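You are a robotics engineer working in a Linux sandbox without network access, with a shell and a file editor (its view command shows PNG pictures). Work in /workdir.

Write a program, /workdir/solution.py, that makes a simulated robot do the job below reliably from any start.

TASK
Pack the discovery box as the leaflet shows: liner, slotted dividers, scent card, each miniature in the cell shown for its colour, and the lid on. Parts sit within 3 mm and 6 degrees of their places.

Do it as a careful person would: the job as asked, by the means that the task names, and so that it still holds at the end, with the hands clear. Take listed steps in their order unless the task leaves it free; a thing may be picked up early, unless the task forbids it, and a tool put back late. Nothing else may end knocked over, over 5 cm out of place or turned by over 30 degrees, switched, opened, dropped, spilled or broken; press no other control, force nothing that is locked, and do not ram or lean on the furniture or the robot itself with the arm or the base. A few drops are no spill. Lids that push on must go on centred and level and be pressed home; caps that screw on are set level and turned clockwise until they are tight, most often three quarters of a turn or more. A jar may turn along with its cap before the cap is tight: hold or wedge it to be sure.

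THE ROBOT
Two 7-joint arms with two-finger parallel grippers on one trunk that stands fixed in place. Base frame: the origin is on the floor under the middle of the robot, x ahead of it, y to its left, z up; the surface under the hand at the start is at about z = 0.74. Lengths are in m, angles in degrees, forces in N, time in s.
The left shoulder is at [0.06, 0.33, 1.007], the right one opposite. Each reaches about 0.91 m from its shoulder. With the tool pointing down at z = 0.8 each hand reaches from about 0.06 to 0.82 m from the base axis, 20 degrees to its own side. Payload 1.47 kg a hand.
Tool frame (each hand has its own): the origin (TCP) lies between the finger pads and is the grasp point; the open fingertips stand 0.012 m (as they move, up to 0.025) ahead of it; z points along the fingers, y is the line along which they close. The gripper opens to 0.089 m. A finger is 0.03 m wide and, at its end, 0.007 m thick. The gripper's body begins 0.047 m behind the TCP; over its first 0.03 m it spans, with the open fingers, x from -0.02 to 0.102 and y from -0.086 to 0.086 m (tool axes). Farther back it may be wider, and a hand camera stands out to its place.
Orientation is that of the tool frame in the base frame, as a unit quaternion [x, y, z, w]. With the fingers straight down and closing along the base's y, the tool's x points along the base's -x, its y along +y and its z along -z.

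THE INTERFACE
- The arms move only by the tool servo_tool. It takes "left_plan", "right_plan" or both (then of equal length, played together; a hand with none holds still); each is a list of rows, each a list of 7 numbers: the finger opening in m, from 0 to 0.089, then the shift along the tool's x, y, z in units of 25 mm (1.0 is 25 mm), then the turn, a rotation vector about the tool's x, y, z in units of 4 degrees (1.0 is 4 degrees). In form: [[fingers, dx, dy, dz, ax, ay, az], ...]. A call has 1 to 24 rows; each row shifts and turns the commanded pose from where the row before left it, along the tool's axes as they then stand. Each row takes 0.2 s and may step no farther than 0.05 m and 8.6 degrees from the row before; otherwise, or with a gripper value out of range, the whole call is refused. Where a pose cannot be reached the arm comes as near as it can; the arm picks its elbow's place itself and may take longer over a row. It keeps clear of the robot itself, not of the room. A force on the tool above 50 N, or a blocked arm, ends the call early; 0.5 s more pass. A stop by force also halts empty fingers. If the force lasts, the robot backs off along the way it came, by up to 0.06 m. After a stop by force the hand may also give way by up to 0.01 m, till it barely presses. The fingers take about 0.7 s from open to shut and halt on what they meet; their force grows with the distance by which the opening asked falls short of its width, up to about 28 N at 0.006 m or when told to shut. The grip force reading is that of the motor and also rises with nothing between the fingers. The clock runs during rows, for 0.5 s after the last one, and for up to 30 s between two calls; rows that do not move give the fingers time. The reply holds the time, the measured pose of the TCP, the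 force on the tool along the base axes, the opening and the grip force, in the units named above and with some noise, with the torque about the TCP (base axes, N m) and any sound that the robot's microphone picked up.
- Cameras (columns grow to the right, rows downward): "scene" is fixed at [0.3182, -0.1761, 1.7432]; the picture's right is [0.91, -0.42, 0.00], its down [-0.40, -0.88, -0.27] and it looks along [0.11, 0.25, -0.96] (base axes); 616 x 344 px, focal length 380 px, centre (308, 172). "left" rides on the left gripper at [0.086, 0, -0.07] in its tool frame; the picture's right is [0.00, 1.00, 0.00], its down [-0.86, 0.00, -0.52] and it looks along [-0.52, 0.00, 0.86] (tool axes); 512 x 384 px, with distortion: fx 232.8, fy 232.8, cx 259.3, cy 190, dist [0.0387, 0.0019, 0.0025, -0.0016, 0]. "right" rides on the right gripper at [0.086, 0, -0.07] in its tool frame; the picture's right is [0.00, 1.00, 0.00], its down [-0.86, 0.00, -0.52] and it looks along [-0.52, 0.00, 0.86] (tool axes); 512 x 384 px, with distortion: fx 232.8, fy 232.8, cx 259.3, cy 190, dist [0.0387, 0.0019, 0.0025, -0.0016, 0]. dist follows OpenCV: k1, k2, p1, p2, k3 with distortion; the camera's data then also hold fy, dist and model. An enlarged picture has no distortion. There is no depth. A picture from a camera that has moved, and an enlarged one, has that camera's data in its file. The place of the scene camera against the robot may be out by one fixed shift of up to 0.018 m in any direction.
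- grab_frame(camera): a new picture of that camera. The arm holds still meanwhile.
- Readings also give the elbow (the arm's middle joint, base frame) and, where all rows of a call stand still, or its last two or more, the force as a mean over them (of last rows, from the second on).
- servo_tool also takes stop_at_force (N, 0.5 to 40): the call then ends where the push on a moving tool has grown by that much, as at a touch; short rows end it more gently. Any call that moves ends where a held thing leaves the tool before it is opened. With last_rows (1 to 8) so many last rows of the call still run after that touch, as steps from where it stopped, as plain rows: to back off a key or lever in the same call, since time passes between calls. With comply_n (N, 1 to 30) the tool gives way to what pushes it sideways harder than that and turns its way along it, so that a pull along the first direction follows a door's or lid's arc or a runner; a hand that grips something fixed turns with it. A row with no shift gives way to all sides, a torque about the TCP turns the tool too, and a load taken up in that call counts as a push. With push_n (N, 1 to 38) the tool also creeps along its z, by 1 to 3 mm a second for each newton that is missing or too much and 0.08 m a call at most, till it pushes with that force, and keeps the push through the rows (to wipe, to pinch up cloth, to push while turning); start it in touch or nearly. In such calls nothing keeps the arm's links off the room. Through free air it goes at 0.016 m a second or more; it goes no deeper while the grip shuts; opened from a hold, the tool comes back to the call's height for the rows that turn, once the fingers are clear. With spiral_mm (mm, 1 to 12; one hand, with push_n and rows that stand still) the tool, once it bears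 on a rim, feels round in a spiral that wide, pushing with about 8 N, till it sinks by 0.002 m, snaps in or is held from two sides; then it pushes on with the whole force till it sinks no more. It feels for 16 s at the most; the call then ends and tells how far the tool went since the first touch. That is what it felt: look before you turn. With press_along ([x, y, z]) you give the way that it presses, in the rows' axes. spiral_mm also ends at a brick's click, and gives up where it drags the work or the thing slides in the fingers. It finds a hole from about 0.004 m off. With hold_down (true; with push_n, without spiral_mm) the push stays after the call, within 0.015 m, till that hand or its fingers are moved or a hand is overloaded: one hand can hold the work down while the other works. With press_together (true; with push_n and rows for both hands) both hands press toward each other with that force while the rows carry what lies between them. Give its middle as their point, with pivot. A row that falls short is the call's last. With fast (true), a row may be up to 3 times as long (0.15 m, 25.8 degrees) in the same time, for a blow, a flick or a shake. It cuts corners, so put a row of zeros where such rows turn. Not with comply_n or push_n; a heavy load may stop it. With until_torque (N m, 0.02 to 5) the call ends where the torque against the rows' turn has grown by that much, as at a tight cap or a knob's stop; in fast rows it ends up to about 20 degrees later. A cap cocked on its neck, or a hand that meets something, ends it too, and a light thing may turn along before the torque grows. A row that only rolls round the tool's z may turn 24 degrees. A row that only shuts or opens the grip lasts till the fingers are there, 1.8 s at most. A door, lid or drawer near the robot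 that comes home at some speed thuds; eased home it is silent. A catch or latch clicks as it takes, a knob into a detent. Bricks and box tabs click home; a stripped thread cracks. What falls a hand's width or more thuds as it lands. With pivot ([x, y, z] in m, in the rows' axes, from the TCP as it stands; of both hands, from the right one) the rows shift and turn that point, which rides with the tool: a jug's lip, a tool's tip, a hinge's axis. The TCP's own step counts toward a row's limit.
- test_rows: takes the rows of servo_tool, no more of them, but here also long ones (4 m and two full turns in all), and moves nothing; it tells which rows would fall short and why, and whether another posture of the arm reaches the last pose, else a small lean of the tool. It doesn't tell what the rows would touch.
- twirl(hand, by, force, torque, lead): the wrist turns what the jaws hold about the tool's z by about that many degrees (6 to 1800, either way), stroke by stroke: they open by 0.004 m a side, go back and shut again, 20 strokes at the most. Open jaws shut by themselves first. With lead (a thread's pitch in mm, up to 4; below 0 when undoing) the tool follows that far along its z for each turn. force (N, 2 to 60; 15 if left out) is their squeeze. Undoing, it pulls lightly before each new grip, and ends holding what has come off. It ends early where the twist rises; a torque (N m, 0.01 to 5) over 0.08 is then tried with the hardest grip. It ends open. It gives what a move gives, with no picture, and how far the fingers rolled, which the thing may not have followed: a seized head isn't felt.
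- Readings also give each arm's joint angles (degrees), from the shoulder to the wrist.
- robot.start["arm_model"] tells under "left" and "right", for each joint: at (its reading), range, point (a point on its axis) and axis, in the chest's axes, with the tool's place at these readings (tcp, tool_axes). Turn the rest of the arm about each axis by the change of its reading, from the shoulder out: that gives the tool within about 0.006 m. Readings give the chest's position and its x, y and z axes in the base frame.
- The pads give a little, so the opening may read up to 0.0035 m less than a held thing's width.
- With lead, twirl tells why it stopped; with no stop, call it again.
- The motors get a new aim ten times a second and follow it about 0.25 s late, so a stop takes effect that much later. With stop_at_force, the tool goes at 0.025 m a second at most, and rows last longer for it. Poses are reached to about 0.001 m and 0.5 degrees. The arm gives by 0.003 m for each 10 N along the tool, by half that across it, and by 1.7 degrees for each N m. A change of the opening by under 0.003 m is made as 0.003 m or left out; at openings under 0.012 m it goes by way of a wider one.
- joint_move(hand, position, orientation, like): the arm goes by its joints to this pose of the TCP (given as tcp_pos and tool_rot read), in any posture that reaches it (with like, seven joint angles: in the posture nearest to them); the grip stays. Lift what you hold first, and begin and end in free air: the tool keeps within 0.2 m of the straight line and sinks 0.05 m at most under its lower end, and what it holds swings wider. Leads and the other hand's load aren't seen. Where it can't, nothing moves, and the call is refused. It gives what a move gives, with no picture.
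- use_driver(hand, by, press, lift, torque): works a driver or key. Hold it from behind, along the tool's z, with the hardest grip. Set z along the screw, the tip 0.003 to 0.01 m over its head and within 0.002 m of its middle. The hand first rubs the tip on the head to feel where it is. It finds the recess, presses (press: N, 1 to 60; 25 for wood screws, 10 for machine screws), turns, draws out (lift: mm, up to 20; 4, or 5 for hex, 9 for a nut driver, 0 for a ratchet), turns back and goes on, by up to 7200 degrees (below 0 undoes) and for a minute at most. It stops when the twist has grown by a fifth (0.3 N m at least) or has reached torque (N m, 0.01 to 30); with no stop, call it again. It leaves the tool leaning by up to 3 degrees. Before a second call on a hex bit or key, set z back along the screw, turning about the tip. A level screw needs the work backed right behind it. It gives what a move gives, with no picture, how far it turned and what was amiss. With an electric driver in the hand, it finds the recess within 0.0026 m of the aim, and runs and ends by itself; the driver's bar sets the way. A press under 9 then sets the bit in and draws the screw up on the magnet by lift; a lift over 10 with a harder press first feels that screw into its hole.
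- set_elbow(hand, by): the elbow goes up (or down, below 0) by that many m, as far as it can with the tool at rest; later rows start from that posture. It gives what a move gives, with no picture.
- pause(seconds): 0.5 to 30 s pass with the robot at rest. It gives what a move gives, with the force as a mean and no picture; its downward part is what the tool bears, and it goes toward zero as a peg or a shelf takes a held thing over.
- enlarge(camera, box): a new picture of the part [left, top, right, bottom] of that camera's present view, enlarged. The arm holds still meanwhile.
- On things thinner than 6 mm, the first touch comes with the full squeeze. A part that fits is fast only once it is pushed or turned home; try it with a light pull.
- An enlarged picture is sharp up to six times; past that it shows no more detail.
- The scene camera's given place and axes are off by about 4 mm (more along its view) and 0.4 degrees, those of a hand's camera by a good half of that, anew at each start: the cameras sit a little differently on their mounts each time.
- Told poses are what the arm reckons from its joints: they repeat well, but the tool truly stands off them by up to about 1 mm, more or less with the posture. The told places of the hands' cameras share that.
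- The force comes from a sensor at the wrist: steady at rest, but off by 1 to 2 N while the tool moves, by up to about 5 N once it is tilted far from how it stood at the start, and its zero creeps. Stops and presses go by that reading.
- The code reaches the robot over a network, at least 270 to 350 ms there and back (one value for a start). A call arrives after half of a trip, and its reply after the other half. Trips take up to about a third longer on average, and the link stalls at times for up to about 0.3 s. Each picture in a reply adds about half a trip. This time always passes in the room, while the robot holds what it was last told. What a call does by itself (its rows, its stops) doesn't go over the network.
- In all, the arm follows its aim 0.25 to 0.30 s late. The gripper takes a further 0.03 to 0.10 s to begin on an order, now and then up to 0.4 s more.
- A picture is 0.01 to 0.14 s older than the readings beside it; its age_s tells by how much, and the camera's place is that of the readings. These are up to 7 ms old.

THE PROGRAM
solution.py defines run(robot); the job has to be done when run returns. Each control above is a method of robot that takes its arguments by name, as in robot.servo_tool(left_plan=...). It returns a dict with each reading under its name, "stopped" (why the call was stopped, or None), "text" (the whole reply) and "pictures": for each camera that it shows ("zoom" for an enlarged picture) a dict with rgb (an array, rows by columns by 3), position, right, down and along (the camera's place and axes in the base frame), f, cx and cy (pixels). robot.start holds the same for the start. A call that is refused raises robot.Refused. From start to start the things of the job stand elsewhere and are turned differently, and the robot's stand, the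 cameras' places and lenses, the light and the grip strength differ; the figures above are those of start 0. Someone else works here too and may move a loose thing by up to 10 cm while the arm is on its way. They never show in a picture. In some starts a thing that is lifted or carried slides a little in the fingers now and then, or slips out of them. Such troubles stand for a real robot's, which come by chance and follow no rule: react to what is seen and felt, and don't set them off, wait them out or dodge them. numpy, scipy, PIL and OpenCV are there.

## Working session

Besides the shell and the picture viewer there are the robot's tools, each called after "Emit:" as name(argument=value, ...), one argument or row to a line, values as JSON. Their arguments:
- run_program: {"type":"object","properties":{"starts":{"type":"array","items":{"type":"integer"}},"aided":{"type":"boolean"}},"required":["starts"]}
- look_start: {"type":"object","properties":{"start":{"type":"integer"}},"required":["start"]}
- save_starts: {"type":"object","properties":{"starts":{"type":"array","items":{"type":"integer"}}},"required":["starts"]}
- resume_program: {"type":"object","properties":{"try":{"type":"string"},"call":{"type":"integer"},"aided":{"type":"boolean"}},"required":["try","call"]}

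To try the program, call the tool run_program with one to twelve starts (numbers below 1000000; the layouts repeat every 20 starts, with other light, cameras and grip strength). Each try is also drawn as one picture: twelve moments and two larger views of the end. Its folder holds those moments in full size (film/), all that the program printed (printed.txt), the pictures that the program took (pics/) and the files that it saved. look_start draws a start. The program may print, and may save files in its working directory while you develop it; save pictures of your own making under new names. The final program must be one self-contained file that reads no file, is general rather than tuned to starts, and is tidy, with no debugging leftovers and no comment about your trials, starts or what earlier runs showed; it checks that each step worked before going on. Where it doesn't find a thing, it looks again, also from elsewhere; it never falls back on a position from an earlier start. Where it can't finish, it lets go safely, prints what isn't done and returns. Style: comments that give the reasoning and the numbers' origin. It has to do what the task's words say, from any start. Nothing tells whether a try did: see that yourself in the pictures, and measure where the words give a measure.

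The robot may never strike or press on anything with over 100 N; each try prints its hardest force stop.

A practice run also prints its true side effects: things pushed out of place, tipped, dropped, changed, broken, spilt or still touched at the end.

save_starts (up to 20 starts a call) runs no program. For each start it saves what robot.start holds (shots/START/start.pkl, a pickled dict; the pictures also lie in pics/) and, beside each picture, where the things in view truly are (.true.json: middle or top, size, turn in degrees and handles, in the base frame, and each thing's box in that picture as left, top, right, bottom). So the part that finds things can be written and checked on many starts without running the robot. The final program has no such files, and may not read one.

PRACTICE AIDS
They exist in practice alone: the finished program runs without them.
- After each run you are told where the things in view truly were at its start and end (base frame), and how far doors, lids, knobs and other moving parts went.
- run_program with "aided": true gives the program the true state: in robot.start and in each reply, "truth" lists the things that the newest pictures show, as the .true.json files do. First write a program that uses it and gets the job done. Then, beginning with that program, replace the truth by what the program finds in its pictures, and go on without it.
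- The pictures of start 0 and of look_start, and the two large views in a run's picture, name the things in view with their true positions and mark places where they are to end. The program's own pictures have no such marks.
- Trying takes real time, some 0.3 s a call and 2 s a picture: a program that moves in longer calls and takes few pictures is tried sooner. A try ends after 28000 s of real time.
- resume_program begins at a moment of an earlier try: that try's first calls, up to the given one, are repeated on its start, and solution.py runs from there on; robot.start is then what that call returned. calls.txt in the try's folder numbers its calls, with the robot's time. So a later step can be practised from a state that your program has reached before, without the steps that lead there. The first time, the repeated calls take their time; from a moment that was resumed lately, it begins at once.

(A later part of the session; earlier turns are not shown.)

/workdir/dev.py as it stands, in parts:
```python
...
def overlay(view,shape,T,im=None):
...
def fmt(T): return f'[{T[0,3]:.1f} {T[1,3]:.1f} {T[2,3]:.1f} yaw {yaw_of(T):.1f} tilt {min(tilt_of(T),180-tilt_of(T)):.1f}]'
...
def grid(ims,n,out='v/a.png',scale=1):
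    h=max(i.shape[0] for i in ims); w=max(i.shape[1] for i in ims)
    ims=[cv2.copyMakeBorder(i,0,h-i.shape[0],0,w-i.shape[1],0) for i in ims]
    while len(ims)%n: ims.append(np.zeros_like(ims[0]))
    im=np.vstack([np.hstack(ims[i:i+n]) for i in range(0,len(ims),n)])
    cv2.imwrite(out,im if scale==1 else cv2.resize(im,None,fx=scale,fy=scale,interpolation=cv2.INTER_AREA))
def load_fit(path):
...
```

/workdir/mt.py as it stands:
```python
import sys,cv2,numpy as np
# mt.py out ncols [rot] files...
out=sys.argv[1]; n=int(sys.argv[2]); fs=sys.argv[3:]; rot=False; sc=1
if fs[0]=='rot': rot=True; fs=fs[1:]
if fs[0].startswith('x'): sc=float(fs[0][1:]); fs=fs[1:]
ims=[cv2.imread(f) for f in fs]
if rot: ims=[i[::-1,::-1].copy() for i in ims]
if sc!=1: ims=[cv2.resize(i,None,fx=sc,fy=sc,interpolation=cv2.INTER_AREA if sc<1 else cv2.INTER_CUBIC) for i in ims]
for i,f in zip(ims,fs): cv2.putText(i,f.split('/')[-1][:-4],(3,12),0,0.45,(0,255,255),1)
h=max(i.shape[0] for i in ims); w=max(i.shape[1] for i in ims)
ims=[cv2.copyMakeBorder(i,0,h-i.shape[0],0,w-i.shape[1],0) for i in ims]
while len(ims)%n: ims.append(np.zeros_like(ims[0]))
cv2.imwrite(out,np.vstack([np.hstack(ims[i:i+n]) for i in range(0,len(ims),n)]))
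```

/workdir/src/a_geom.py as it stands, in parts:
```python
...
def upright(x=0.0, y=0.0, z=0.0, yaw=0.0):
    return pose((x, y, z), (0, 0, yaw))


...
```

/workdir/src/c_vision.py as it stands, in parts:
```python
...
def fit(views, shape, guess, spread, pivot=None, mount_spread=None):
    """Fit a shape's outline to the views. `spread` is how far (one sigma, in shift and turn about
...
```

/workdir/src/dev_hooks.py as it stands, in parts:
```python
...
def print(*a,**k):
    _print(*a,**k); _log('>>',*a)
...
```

View /workdir/v/a.png

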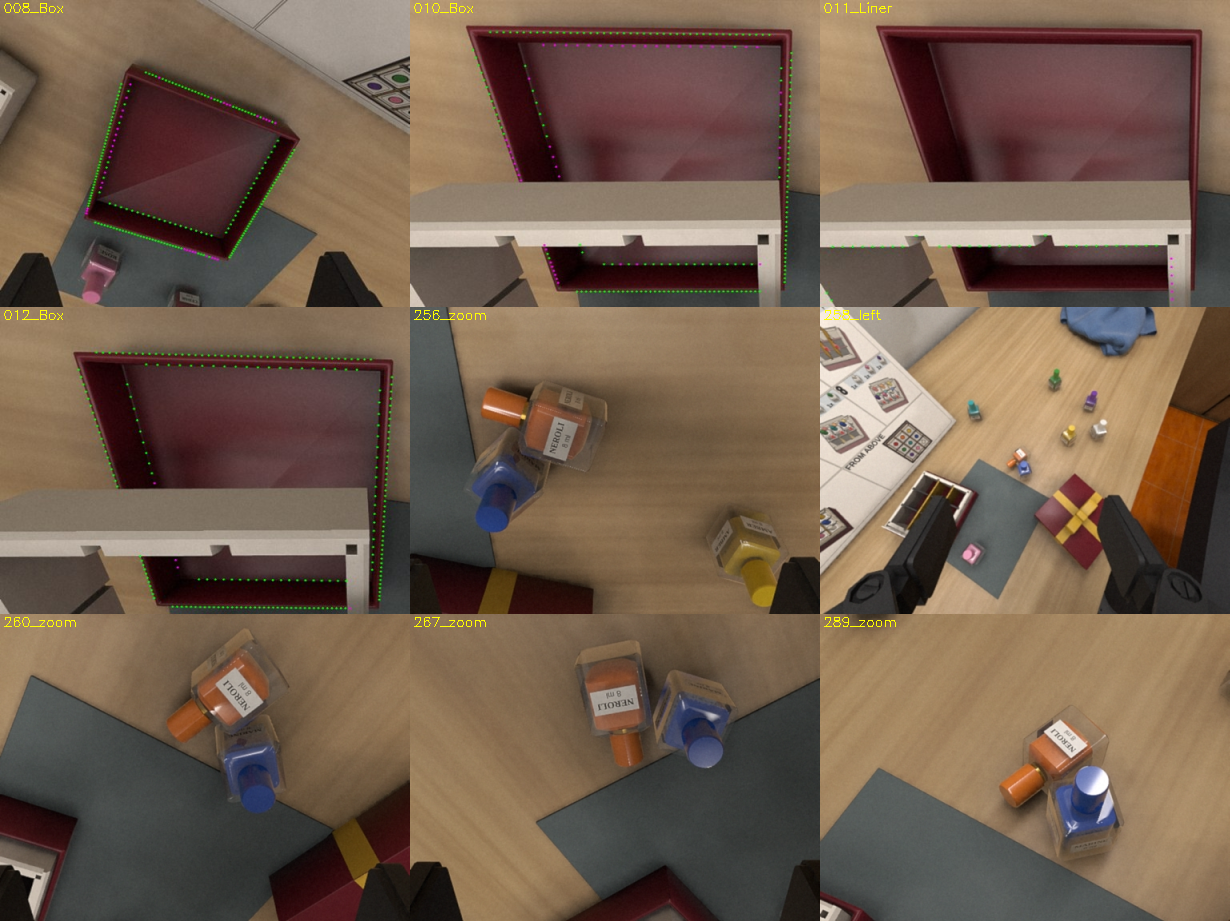

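```bash
cd /workdir && cat > t10.py <<'EOF'
from dev import *
R='runs/013_start120/fits/'
ims=[]
for f in ('008_Box','010_Box'):
    d=load_fit(R+f+'.pkl'); v=d['views'][0]
    for dx,dy,dz in ((0,0,0),(2.5,0,0),(-2.5,0,0),(0,2.5,0),(0,-2.5,0),(0,0,2),(0,0,-2)):
        r=fit([v],d['shape'],upright(dx,dy,dz)@d['guess'],d['spread'])
        print(f,dx,dy,dz,f'{r.matched:.2f}',fmt(r.pose))
    r=fit([v],d['shape'],upright(648,92,741,8),(0.3,.3,1,1,1,.3)); print('truth',f'{r.matched:.2f}',fmt(r.pose))
    ims+= [cv2.resize(overlay(v,d['shape'],T),None,fx=1.3,fy=1.3) for T in (d['result'],r.pose)]
grid(ims,2)
EOF
python3 t10.py; grep -n "Box" runs/013_start120/log.txt | head
```

```text
008_Box 0 0 0 0.87 [645.4 91.9 741.6 yaw 9.1 tilt 0.9]
008_Box 2.5 0 0 0.90 [646.9 92.4 742.5 yaw 8.7 tilt 1.6]
008_Box -2.5 0 0 0.84 [645.3 91.8 741.5 yaw 9.1 tilt 1.0]
008_Box 0 2.5 0 0.86 [645.5 91.9 741.7 yaw 9.1 tilt 0.9]
008_Box 0 -2.5 0 0.87 [645.6 91.9 741.7 yaw 9.1 tilt 0.9]
008_Box 0 0 2 0.91 [647.5 92.6 743.0 yaw 8.6 tilt 1.9]
008_Box 0 0 -2 0.86 [644.9 91.7 741.2 yaw 9.1 tilt 1.1]
truth 0.91 [647.5 92.6 743.0 yaw 8.5 tilt 2.0]
010_Box 0 0 0 0.82 [645.9 92.2 741.8 yaw 8.7 tilt 0.2]
010_Box 2.5 0 0 0.81 [646.0 92.2 741.8 yaw 8.7 tilt 0.3]
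010_Box -2.5 0 0 0.81 [645.9 92.2 741.7 yaw 8.7 tilt 0.2]
010_Box 0 2.5 0 0.86 [645.3 93.9 740.9 yaw 8.7 tilt 0.8]
010_Box 0 -2.5 0 0.81 [645.9 92.2 741.8 yaw 8.7 tilt 0.2]
010_Box 0 0 2 0.98 [647.0 92.5 743.1 yaw 8.7 tilt 1.2]
010_Box 0 0 -2 0.79 [647.3 92.2 740.3 yaw 8.7 tilt 0.9]
truth 0.98 [647.0 92.5 743.1 yaw 8.5 tilt 1.3]
4:   spot Box  0.93 [650.0 92.0 740.0 yaw 8.0 tilt 0.0]
33:   spot Box  0.87 [640.5 88.5 740.0 yaw 8.0 tilt 0.0]
34:   fit008 Box m=0.87 n=231 [645.2 91.8 741.4 yaw 9.1 tilt 0.9] d=[0.23, 0.06, 0.2, 0.06, 0.1, 0.0] 0.84 0.68 0.87
44:   fit010 Box m=0.82 n=222 [645.9 92.2 741.8 yaw 8.7 tilt 0.2] d=[0.79, 0.36, 0.34, 0.9, -0.32, -0.43] 
50:   fit012 Box m=0.98 n=227 [641.9 88.3 742.7 yaw 7.6 tilt 0.5] d=[-4.53, -3.32, 0.89, 0.45, 0.36, -1.09] 
```

View /workdir/v/a.png

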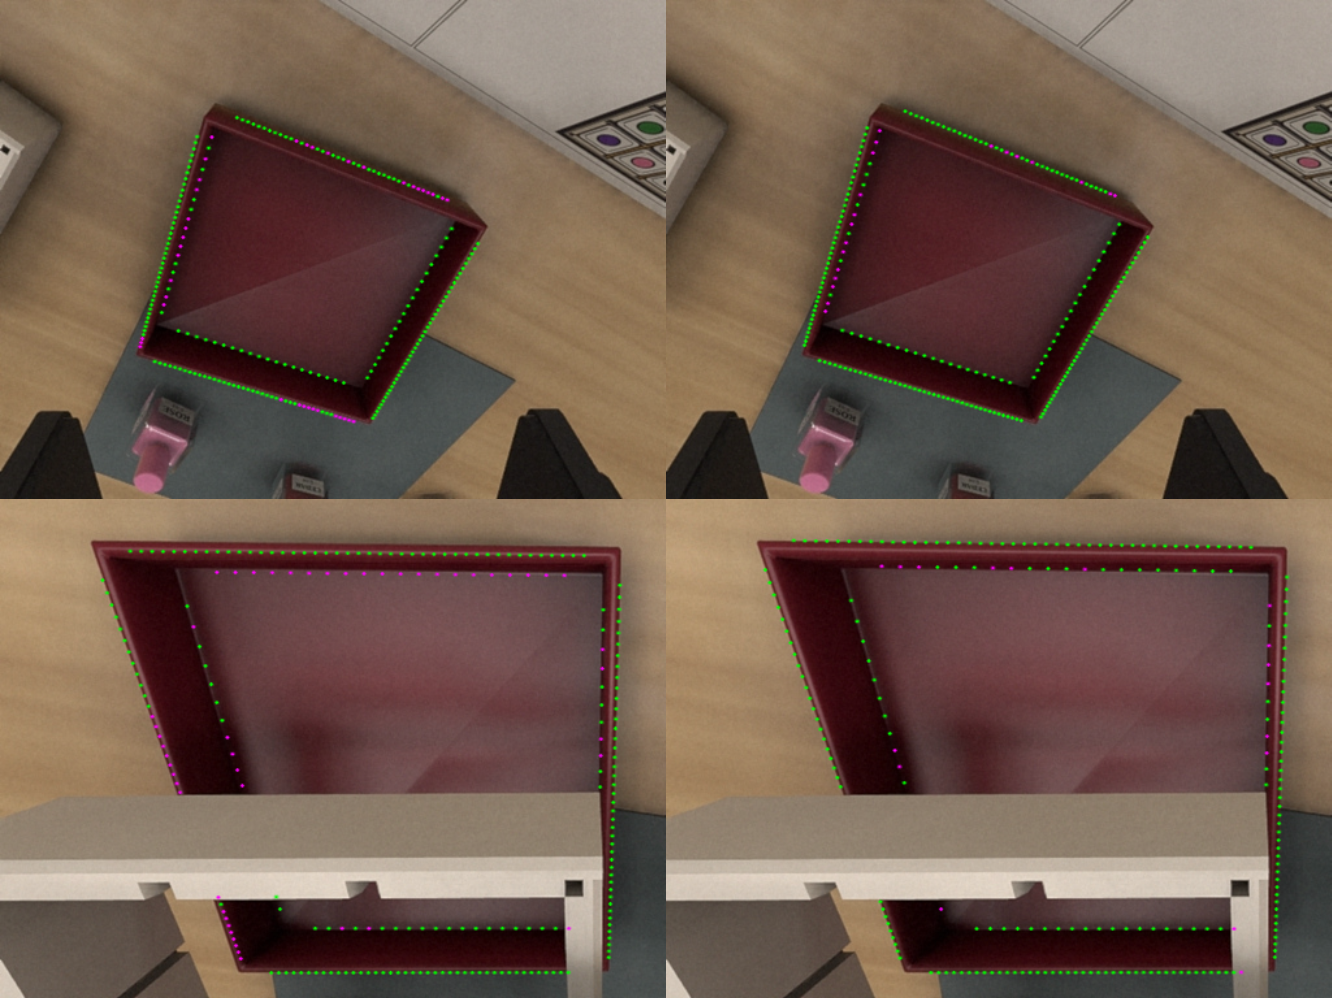

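```bash
cd /workdir && for s in 120 122 126; do echo == $s; grep -A2 "^line_up" runs/013_start$s/log.txt | grep fit | awk 'NR%2==0' | sed 's/\[[0-9. -]* yaw.*tilt [0-9.]*\]//' | cut -c4-120; grep "short=[1-9]" runs/013_start$s/log.txt | awk '{print $4}' | tr '\n' ' '; echo; done; grep -B6 -A6 ">> The" runs/013_start122/log.txt | cut -c1-170
```

```text
== 120
fit011 Liner m=0.84 n=38  d=[0.21, -0.14, -0.06, 0.07, -0.03, -0.18] 
fit013 Liner m=1.00 n=37  d=[-0.15, -0.52, -0.16, -0.03, 0.29, -0.06] 
fit017 Plate m=0.86 n=117  d=[-0.22, -1.03, -0.11, 0.06, -0.0, -0.47] 
fit022 Plate m=0.91 n=119  d=[-0.38, -0.81, -0.17, 0.11, 0.18, -0.35] 
fit027 Plate m=0.88 n=118  d=[-0.71, -0.51, -0.3, 0.0, 0.44, -0.19] 
fit029 Plate m=0.89 n=118  d=[-0.2, -0.12, -0.07, 0.0, -0.06, -0.08] 
fit034 Plate m=0.89 n=119  d=[-1.12, -0.74, -0.36, 0.05, -0.73, -0.17] 
fit036 Plate m=0.97 n=118  d=[-0.33, 0.08, -0.17, 0.08, 0.67, 0.05] 
fit041 Plate m=0.76 n=106  d=[-0.63, -0.72, -0.02, 0.29, -1.19, 0.12] 0.63 0.76
fit045 Miniature m=1.00 n=66  d=[-0.14, -0.24, -1.92, 0.02, -0.49, -0.45] 0.74 1.00
short=3.7 short=6.4 short=4.0 short=4.0 short=5.9 short=4.0 short=5.8 short=4.5 short=4.8 short=4.0 
== 122
fit011 Liner m=1.00 n=38  d=[-0.07, -0.1, -0.12, 0.01, 0.15, -0.2] 
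fit015 Plate m=0.89 n=119  d=[-0.6, 0.72, -0.25, -0.02, 0.2, 0.11] 
fit020 Plate m=0.91 n=119  d=[-1.0, 0.5, -0.36, -0.05, 0.04, 0.1] 
fit025 Plate m=1.00 n=95  d=[-1.45, 0.26, -0.5, 0.02, -0.07, 0.09] 
fit030 Plate m=1.00 n=95  d=[-0.68, -0.07, -0.2, 0.04, -0.58, -0.01] 
fit035 Plate m=0.81 n=106  d=[-0.09, 0.35, -0.08, 0.05, 0.29, 0.09] 
fit040 Miniature m=1.00 n=66  d=[-0.88, -0.11, -0.8, 0.06, -0.13, -0.31] 
fit044 Miniature m=1.00 n=66  d=[-0.62, -0.09, -0.02, -0.01, -0.84, 0.16] 
fit048 Miniature m=1.00 n=66  d=[-0.89, -0.36, -0.59, 0.09, -0.39, -0.63] 
fit052 Miniature m=0.98 n=65  d=[-0.71, -0.01, -0.66, 0.05, -0.17, -0.47] 
fit056 Miniature m=1.00 n=65  d=[-0.38, 0.74, -0.23, -0.09, 0.05, 0.71] 
fit060 Miniature m=1.00 n=66  d=[-0.75, 0.62, -0.56, -0.09, -0.34, 0.24] 
fit065 Miniature m=0.98 n=65  d=[-0.53, 0.39, -0.73, -0.05, 0.35, 0.1] 
fit069 Miniature m=0.98 n=65  d=[0.08, 0.37, -0.22, -0.0, 0.62, -0.02] 
fit074 Miniature m=0.91 n=65  d=[-0.28, 0.39, -0.36, -0.01, 0.03, -0.2] 
fit078 Lid m=0.99 n=72  d=[0.49, 0.86, 0.0, -0.02, -0.14, 0.03] 
short=5.2 short=4.1 short=3.9 short=4.6 short=4.9 short=4.7 short=3.3 short=4.4 short=4.5 short=3.9 short=3.6 short=4.2 short=4.0 short=4.3 short=3.8 short=4.0 short=3.6 short=3.2 short=3.4 
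== 126
fit009 Liner m=1.00 n=42  d=[-0.69, 0.59, -0.04, -0.04, 0.42, 0.11] 
fit013 Plate m=0.99 n=96  d=[0.08, 0.26, -0.01, -0.03, 0.52, 0.02] 
fit018 Plate m=1.00 n=97  d=[0.05, 0.4, 0.01, -0.12, 0.28, 0.04] 
fit023 Plate m=0.96 n=108  d=[-0.76, 0.89, -0.32, 0.06, 0.06, 0.21] 
fit025 Plate m=1.00 n=96  d=[0.38, -0.19, 0.13, 0.03, -0.06, -0.08] 
fit030 Plate m=1.00 n=96  d=[-0.32, 0.36, -0.14, 0.04, -0.02, 0.15] 
fit035 Plate m=0.58 n=106  d=[0.96, 0.41, -0.31, 0.06, 2.42, 1.02] 0.44 0.58
fit039 Miniature m=1.00 n=65  d=[-0.11, -0.35, -0.03, 0.09, 0.05, -0.69] 
fit043 Miniature m=0.94 n=66  d=[0.68, 0.17, 0.36, 0.03, 0.59, -0.24] 
fit047 Miniature m=1.00 n=65  d=[-0.39, 0.74, -0.47, -0.06, 0.09, 0.38] 
fit051 Miniature m=0.92 n=66  d=[0.56, 0.33, 0.24, -0.01, 0.36, -0.02] 
fit056 Miniature m=0.98 n=65  d=[-0.28, 0.51, -0.31, -0.01, 0.17, -0.18] 
fit060 Miniature m=0.97 n=69  d=[0.28, 0.69, 0.14, -0.05, 0.43, -0.07] 
fit064 Miniature m=0.94 n=66  d=[-0.44, 0.23, -0.27, 0.01, -0.09, 0.04] 
fit068 Miniature m=1.00 n=66  d=[-0.39, 0.15, -0.38, 0.01, -0.02, -0.13] 
fit072 Miniature m=1.00 n=65  d=[-0.1, 0.7, -0.11, -0.08, -0.08, 0.4] 
fit076 Lid m=1.00 n=76  d=[-0.24, 0.4, -0.06, -0.07, 0.25, -0.01] 
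short=4.9 short=3.7 short=4.2 short=6.9 short=5.0 short=5.0 short=7.1 short=3.8 short=3.2 short=3.9 short=3.7 short=4.0 short=4.0 short=3.6 short=3.3 short=4.0 short=3.6 short=3.3 
set_down right  c175 j=[24, 62, -16, 69, 16, 3, 3] [868.9 -166.2 831.4 yaw -176.1 tilt 48.2]
   feel r 879>817 short=0.0 err=[0.7, -0.7, 0.1] dF=[-0.1, 0.4, -0.2] gap=14.4 c177
   feel r 817>808 short=3.3 err=[0.6, -1.0, 3.3] dF=[0.2, -0.7, 1.5] gap=14.4 c178
release right  c178 j=[18, 26, 9, 146, 4, -40, -6] [544.0 -100.0 811.2 yaw -154.3 tilt 48.4]
locate red miniature  c180
   spot Miniature red 0.09 [563.3 -94.1 740.0 yaw -0.0 tilt 0.0]
>> The red miniature is not where it was; looking for it.
   spot Miniature red 0.82 [556.3 -93.1 740.0 yaw -0.0 tilt 0.0]
   spot Miniature red 0.62 [552.8 -90.6 740.0 yaw -0.0 tilt 0.0]
   fit038 Miniature m=0.99 n=114 [555.1 -93.9 740.6 yaw 41.4 tilt 0.2] d=[-0.04, -0.18, 0.12, -0.2, 0.05, -0.07] 0.60 0.54 0.63 0.99 0.59 0.37 0.99
pick left red miniature  c187 j=[65, 50, -41, 69, 32, 72, -35] [559.4 -97.9 875.7 yaw 119.9 tilt 0.2]
   feel l 835>810 short=0.0 err=[-0.1, -0.6, -0.0] dF=[-0.2, -0.1, 0.2] gap=24.8 c189
   feel l 810>830 short=0.0 err=[0.2, -0.3, 0.4] dF=[0.1, -0.2, -0.7] gap=14.9 c191
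--
   feel l 819>811 short=4.0 err=[-0.1, 0.1, 4.0] dF=[-0.1, -0.1, 1.0] gap=14.9 c347
   fit070 Liner m=0.98 n=113 [675.2 70.8 746.8 yaw 133.4 tilt 0.2] d=[0.19, -0.28, 0.06, 0.08, -0.0, -0.04] 
release left liner c348 j=[0, 59, 38, 61, -35, 71, -11] [699.4 93.4 815.4 yaw 133.3 tilt 0.7]
pack white miniature  c350
locate white miniature  c350
   spot Miniature white 0.02 [568.5 -263.5 740.0 yaw -0.0 tilt 0.0]
>> The white miniature is not where it was; looking for it.
   spot Miniature white 0.98 [563.5 -264.5 740.0 yaw -0.0 tilt 0.0]
   spot Miniature white 0.85 [562.0 -266.0 740.0 yaw -0.0 tilt 0.0]
   fit071 Miniature m=1.00 n=114 [562.7 -265.8 740.9 yaw 72.2 tilt 0.2] d=[0.04, -0.02, 0.09, -0.01, 0.01, -0.04] 0.56 0.41 0.44 0.53 0.53 0.99 1.00
pick right white miniature  c357 j=[2, 14, 6, 115, -2, 51, -50] [567.2 -260.5 875.5 yaw -120.3 tilt 0.0]
   feel r 835>810 short=0.0 err=[0.1, 0.5, -0.2] dF=[0.0, 0.1, 0.2] gap=24.8 c359
   feel r 810>830 short=0.0 err=[-0.2, 0.3, 0.2] dF=[-0.5, -0.1, -0.8] gap=14.9 c361
```

```bash
cd /workdir && ls runs/013_start126/fits/*.jpg | grep -n "Rack\|Plate" | tail -4; R=runs/013_start126/fits; R2=runs/013_start122/fits; python3 mt.py v/a.png 3 x0.8 $(ls $R/*Rack.jpg | tail -1) $(ls $R2/*Rack.jpg | tail -1) $(ls runs/013_start120/fits/*Rack.jpg | tail -1) $R/073*.jpg $R/075*.jpg $R2/075*.jpg $R2/077*.jpg $R2/078*.jpg $R/001*.jpg
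```

```text
30:runs/013_start126/fits/030_Plate.jpg
32:runs/013_start126/fits/032_Rack.jpg
33:runs/013_start126/fits/033_Plate.jpg
35:runs/013_start126/fits/035_Plate.jpg
```

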